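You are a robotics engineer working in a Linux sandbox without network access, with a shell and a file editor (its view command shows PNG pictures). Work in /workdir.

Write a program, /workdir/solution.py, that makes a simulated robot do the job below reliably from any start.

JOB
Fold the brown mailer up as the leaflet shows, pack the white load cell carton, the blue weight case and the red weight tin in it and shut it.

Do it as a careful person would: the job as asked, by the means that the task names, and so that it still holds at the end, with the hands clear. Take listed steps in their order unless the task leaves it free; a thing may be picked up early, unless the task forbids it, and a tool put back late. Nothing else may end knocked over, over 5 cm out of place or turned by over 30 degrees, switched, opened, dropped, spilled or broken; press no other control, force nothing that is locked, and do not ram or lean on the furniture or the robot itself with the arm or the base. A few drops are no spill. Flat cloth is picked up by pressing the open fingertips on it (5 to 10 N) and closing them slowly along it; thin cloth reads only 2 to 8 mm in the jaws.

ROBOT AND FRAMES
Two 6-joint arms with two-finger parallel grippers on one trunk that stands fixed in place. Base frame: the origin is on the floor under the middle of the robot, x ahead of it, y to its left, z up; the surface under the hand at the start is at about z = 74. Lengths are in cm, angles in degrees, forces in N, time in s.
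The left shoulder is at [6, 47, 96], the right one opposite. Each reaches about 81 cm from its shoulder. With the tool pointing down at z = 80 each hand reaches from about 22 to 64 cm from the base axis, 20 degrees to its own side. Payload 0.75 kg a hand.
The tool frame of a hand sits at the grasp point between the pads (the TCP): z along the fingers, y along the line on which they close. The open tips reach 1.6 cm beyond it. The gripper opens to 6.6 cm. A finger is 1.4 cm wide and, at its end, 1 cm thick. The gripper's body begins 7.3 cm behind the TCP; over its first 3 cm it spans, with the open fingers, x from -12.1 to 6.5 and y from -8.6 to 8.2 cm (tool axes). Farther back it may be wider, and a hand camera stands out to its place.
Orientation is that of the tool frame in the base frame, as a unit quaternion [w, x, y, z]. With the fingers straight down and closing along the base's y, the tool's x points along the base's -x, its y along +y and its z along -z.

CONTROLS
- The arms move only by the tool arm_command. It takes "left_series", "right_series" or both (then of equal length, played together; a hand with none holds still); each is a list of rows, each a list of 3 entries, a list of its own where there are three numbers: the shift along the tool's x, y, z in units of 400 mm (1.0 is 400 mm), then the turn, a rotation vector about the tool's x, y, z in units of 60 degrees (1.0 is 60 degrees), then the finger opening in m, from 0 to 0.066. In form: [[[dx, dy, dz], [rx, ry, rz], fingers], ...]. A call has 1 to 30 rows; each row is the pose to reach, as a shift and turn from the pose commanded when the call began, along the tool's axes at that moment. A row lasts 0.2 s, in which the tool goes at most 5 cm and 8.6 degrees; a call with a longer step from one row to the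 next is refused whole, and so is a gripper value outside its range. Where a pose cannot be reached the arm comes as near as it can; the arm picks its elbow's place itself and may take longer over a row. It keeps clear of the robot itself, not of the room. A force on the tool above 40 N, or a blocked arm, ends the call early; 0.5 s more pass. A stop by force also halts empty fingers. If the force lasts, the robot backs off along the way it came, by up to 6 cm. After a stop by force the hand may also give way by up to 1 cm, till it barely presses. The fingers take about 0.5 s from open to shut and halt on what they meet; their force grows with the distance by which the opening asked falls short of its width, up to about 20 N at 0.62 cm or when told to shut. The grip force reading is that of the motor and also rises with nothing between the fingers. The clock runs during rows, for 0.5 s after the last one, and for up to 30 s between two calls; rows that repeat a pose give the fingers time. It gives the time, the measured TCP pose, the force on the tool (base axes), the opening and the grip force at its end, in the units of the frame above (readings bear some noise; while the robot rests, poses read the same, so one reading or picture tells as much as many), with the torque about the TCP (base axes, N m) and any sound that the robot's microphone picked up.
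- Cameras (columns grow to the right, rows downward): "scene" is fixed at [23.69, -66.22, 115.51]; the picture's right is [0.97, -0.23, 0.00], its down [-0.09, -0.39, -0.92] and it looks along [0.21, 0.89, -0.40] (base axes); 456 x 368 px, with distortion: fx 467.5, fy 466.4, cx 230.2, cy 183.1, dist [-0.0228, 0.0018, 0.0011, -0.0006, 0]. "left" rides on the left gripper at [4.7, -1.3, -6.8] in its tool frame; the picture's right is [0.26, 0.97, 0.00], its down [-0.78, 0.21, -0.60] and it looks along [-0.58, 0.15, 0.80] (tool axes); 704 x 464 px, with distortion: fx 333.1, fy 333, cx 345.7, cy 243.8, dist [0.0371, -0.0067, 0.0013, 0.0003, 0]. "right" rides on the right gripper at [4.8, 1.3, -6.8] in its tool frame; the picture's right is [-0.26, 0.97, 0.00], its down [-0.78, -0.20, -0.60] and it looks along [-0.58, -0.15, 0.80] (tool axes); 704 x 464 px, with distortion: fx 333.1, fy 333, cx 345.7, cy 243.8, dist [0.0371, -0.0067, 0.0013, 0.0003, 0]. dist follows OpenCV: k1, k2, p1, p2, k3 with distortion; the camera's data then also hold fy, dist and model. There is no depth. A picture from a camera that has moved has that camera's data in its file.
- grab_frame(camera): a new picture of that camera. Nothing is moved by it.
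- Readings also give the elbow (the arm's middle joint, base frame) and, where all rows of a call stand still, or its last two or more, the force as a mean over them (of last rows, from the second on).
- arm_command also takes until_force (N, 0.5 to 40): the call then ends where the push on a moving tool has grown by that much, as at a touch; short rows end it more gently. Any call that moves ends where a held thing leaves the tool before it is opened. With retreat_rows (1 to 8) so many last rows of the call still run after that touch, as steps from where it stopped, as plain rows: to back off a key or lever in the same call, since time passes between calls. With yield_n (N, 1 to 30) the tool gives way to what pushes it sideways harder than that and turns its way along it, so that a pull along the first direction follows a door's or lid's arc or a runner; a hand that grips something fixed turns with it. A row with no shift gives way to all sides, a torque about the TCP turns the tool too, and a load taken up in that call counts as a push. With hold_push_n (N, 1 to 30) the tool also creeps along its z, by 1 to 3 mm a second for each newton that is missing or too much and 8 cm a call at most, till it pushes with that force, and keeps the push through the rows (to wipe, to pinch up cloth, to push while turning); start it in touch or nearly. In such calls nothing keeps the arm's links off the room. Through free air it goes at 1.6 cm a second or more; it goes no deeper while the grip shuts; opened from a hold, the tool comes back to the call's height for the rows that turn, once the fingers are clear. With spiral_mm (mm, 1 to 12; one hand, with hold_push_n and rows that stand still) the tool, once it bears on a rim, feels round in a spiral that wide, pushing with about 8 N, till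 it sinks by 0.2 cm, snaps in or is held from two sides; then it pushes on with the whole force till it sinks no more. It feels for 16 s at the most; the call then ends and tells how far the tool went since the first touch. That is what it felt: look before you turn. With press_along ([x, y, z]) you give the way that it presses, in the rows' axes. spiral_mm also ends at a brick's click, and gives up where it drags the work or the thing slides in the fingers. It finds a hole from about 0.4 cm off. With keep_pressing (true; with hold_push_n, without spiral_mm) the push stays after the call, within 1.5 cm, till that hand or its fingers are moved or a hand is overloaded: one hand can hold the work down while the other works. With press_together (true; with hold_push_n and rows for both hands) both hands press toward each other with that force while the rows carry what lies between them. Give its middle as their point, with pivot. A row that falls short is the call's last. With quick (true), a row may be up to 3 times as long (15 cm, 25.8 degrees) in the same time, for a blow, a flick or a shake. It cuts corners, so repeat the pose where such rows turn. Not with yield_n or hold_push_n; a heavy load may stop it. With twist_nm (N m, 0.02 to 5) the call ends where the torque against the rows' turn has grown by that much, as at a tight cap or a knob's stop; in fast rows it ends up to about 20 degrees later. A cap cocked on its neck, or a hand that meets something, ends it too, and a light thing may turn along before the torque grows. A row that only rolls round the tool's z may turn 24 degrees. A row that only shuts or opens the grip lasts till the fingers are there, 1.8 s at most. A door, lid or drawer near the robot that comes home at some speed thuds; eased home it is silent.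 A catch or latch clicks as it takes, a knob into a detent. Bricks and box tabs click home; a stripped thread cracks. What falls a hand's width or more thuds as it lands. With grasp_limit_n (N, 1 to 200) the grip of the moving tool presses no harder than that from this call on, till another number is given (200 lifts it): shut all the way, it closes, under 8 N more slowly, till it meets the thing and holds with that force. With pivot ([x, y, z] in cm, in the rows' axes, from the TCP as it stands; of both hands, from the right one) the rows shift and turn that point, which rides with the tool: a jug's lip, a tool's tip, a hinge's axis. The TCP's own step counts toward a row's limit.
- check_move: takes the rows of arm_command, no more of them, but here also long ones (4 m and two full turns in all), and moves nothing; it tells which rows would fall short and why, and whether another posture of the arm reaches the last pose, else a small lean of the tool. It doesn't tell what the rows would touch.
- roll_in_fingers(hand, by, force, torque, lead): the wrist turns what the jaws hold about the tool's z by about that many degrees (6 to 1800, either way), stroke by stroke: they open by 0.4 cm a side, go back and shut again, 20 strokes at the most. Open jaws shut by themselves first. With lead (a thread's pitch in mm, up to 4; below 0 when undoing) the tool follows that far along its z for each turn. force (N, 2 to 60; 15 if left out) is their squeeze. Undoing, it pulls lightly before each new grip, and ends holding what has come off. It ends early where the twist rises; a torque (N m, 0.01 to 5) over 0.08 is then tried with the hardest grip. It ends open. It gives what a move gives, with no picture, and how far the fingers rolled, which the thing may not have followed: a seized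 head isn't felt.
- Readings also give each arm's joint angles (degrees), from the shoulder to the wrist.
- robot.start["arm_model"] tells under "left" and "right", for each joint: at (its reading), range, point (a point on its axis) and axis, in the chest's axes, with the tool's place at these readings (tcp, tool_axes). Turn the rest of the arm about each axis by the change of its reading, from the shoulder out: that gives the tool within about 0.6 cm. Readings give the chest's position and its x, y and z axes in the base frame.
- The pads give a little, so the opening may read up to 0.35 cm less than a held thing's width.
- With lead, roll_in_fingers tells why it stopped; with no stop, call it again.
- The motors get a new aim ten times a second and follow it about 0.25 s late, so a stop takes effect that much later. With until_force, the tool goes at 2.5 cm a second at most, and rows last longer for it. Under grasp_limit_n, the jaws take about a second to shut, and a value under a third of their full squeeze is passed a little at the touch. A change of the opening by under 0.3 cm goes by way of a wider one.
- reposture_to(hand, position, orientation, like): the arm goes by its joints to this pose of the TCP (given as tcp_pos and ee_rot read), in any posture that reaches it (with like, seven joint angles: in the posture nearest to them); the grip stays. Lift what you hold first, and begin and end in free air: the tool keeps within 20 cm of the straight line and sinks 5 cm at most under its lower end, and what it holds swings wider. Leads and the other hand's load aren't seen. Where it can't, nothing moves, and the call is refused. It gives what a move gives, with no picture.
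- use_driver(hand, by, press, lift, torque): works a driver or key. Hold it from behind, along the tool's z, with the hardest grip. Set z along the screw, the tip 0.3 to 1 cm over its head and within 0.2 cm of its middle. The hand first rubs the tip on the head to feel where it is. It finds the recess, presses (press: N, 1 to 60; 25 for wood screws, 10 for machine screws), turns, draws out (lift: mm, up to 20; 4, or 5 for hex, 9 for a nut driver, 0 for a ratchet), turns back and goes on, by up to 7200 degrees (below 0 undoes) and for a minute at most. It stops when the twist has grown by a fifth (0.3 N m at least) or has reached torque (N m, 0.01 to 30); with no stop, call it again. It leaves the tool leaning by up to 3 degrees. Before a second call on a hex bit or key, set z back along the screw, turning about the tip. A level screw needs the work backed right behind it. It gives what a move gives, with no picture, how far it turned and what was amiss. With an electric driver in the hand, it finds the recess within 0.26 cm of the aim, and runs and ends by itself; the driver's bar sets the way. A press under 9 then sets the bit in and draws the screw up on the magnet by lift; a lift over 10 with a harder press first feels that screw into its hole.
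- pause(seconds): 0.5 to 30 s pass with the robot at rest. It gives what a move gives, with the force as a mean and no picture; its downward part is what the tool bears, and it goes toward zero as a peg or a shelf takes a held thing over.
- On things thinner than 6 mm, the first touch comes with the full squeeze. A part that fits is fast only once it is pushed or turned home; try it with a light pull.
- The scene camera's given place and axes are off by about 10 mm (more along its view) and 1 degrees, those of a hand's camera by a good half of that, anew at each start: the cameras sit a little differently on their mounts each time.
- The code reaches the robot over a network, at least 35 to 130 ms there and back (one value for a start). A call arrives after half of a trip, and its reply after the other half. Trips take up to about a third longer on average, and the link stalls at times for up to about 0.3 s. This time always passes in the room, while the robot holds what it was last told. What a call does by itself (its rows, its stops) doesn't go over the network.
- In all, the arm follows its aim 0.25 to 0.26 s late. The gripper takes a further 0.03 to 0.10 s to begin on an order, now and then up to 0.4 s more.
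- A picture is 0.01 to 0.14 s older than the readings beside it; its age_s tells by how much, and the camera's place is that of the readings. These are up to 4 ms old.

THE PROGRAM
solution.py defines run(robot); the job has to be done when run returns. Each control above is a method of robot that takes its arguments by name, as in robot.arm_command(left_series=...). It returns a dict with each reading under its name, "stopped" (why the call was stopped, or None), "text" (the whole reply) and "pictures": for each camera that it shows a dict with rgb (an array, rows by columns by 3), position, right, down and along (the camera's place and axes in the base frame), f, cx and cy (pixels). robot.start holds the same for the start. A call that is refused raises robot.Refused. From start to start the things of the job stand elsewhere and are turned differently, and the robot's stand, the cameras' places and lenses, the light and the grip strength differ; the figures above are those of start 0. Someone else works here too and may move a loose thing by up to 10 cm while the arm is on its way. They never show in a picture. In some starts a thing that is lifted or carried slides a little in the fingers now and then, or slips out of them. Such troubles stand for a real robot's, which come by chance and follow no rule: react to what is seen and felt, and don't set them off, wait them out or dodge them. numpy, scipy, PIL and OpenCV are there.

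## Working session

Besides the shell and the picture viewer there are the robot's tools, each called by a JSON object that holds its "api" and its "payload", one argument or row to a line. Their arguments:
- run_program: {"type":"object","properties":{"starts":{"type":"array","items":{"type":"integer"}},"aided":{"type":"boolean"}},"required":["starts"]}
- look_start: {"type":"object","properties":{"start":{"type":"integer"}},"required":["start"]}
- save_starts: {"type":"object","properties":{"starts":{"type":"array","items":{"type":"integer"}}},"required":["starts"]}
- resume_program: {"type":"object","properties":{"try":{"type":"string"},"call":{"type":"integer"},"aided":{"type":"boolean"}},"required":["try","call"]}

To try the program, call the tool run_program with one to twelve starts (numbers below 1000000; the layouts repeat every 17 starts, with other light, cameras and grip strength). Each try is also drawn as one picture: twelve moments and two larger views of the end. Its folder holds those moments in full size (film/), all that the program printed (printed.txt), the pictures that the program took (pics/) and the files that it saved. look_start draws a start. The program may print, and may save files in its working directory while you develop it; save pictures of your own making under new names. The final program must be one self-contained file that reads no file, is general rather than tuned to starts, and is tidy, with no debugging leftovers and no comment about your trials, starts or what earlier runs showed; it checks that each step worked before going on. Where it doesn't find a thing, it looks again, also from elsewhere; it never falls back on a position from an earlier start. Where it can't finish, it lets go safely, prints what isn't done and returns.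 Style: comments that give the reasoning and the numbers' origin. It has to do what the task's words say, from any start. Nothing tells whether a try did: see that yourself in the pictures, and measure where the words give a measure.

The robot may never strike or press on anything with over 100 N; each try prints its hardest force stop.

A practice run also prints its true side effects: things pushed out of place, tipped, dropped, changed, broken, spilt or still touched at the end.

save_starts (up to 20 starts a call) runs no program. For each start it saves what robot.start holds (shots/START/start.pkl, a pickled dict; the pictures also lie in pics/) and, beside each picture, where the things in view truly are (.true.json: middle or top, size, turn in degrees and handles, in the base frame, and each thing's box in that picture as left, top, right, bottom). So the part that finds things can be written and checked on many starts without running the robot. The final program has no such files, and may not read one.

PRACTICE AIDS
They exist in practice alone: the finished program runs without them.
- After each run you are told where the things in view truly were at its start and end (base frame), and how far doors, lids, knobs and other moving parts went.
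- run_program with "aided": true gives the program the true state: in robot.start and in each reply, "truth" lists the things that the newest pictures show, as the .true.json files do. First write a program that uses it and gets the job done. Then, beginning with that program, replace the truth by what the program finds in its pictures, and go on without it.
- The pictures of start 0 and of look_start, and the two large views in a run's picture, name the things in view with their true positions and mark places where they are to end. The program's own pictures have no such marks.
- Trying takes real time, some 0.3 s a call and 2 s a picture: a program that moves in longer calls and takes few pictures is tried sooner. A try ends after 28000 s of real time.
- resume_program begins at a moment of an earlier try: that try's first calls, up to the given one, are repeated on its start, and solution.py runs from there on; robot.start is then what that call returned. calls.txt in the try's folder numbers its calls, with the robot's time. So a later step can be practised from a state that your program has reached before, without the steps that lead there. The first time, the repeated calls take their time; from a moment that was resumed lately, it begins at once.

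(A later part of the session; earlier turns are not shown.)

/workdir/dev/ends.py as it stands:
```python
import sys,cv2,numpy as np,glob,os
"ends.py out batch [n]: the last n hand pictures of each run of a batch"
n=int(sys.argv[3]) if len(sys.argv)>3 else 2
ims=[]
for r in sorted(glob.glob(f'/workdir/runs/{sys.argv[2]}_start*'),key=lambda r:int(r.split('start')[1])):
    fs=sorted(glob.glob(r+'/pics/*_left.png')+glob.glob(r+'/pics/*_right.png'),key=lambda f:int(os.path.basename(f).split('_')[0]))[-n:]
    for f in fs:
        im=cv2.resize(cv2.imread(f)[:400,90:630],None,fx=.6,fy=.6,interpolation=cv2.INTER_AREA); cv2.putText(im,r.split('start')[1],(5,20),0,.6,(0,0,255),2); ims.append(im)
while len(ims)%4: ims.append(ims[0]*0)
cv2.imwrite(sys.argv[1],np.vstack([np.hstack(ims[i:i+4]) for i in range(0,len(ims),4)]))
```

```bash
cd /workdir; python dev/ends.py /tmp/a.png 100; python dev/contents.py /tmp/b.png 100; cmp solution.py runs/100_start257/solution.py && cmp solution.py runs/099_start224/solution.py && echo same; grep -n -i "open(\|pickle\|truth\|start [0-9]\|trial\|debug\|TODO\|earlier run\|imwrite\|practice" solution.py; grep -n "^import\|^from" solution.py; wc -l solution.py; cat runs/099_*/printed.txt runs/100_*/printed.txt | cut -c1-70 | sort | uniq -c; sed -n 1,20p solution.py
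```

```text
same
188:        self.offset, self.base = np.zeros(6), np.eye(4)  # how far the readings lie from the truth
8:import itertools
9:import math
10:from collections import namedtuple
12:import cv2
13:import numpy as np
14:from scipy import ndimage
15:from scipy.optimize import least_squares
16:from scipy.sparse.csgraph import dijkstra
17:from scipy.spatial import cKDTree
18:from scipy.spatial.distance import cdist
19:from scipy.spatial.transform import Rotation
2426 solution.py
      1 The blue weight case slipped out of the fingers; looking for it.
     24 The mailer is folded, packed and shut.
      1 The red weight tin slipped out of the fingers; looking for it.
      1 While trying to lock the left wall: stopped in row 3 (left hand): the 
      1 While trying to lock the left wall: stopped in row 4 (left hand): the 
      1 While trying to slide the blank into place: stopped in row 3 (left han
"""Fold the brown mailer, pack the carton, the case and the tin in it, and shut it.

The program keeps a model of the mailer (its place and the angle of each crease) and fits it to the hand
cameras' pictures after every action. Each step is repeated until those pictures show that it worked.
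Lengths are in cm, angles in degrees and forces in N. A pose is a 4 x 4 matrix, and a hand's pose is that
of its fingertips.
"""
import itertools
import math
from collections import namedtuple

import cv2
import numpy as np
from scipy import ndimage
from scipy.optimize import least_squares
from scipy.sparse.csgraph import dijkstra
from scipy.spatial import cKDTree
from scipy.spatial.distance import cdist
from scipy.spatial.transform import Rotation
```

View /tmp/a.png

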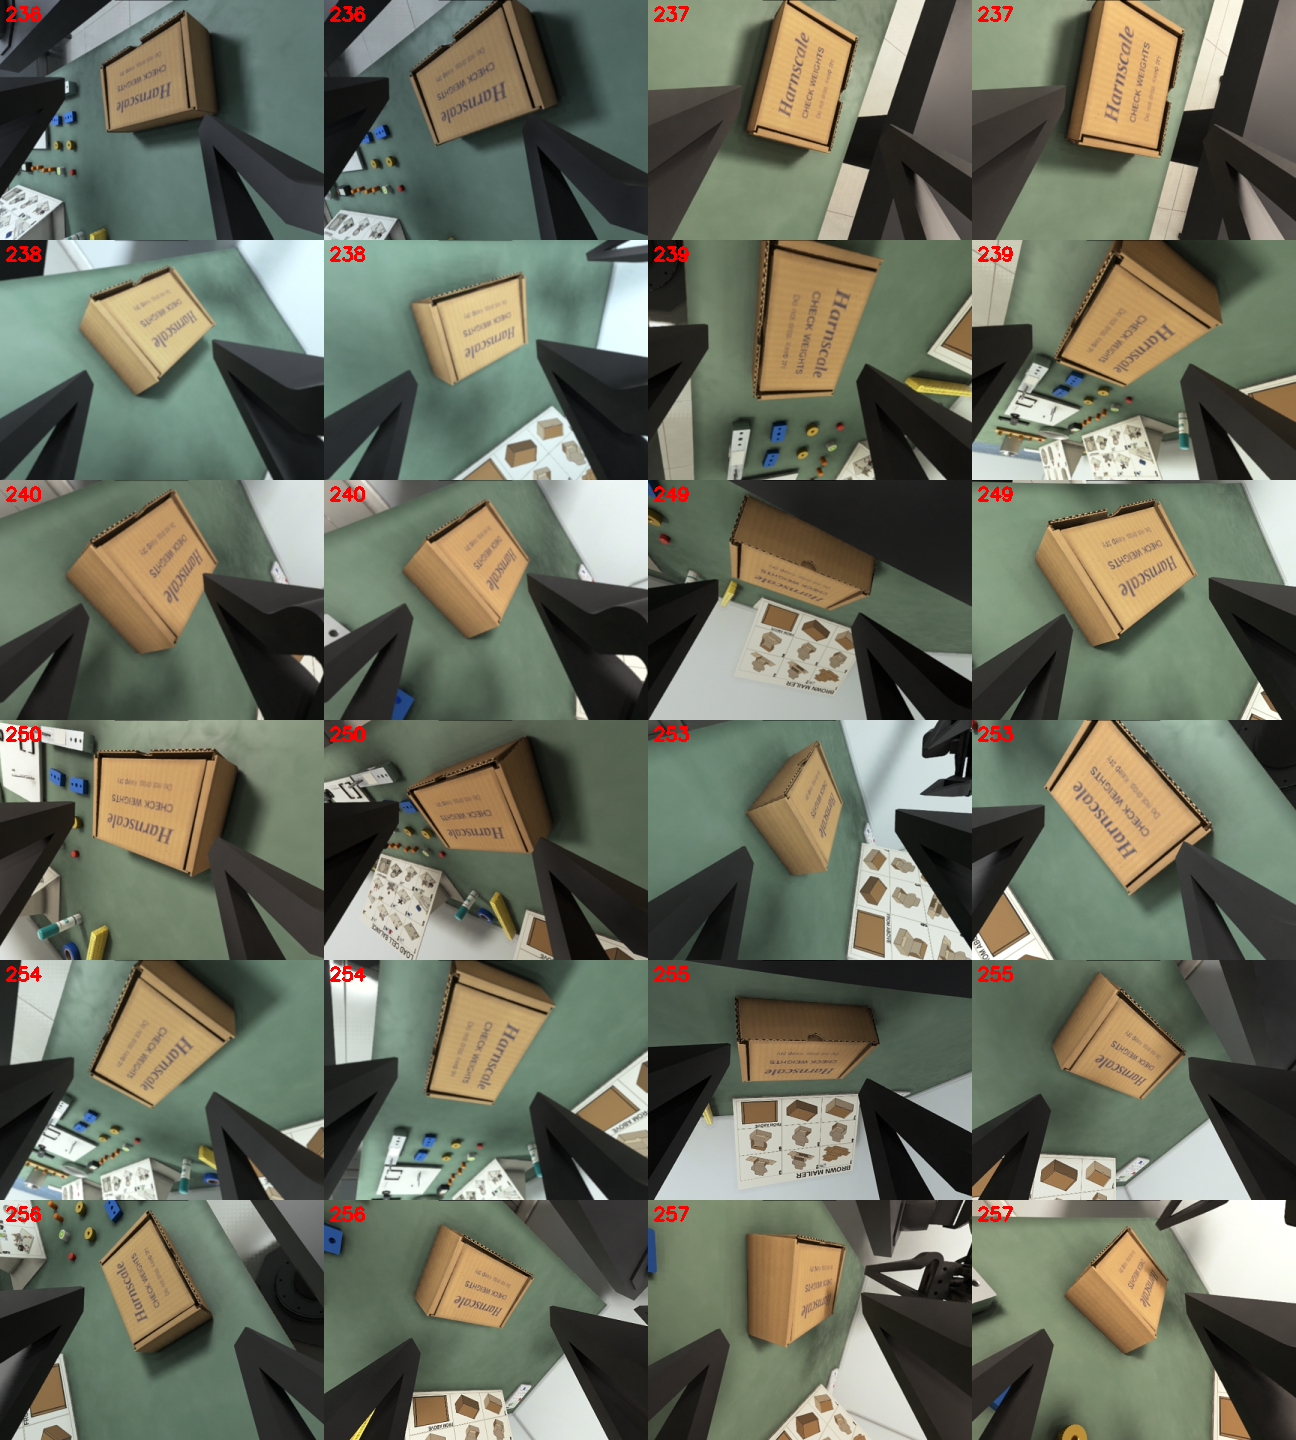

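View /tmp/b.png

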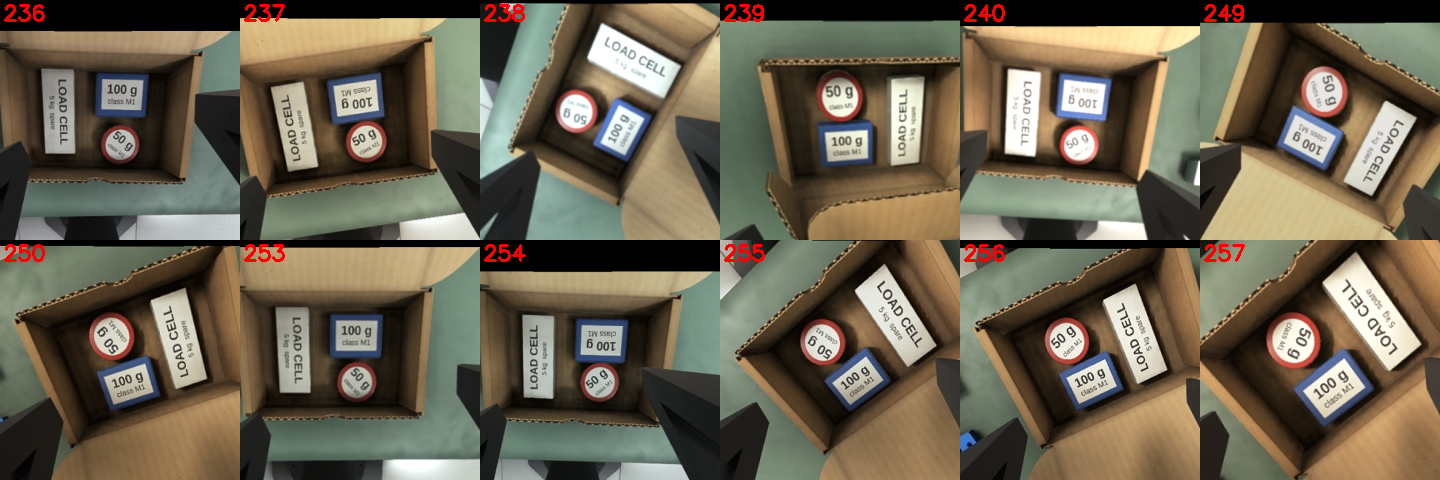

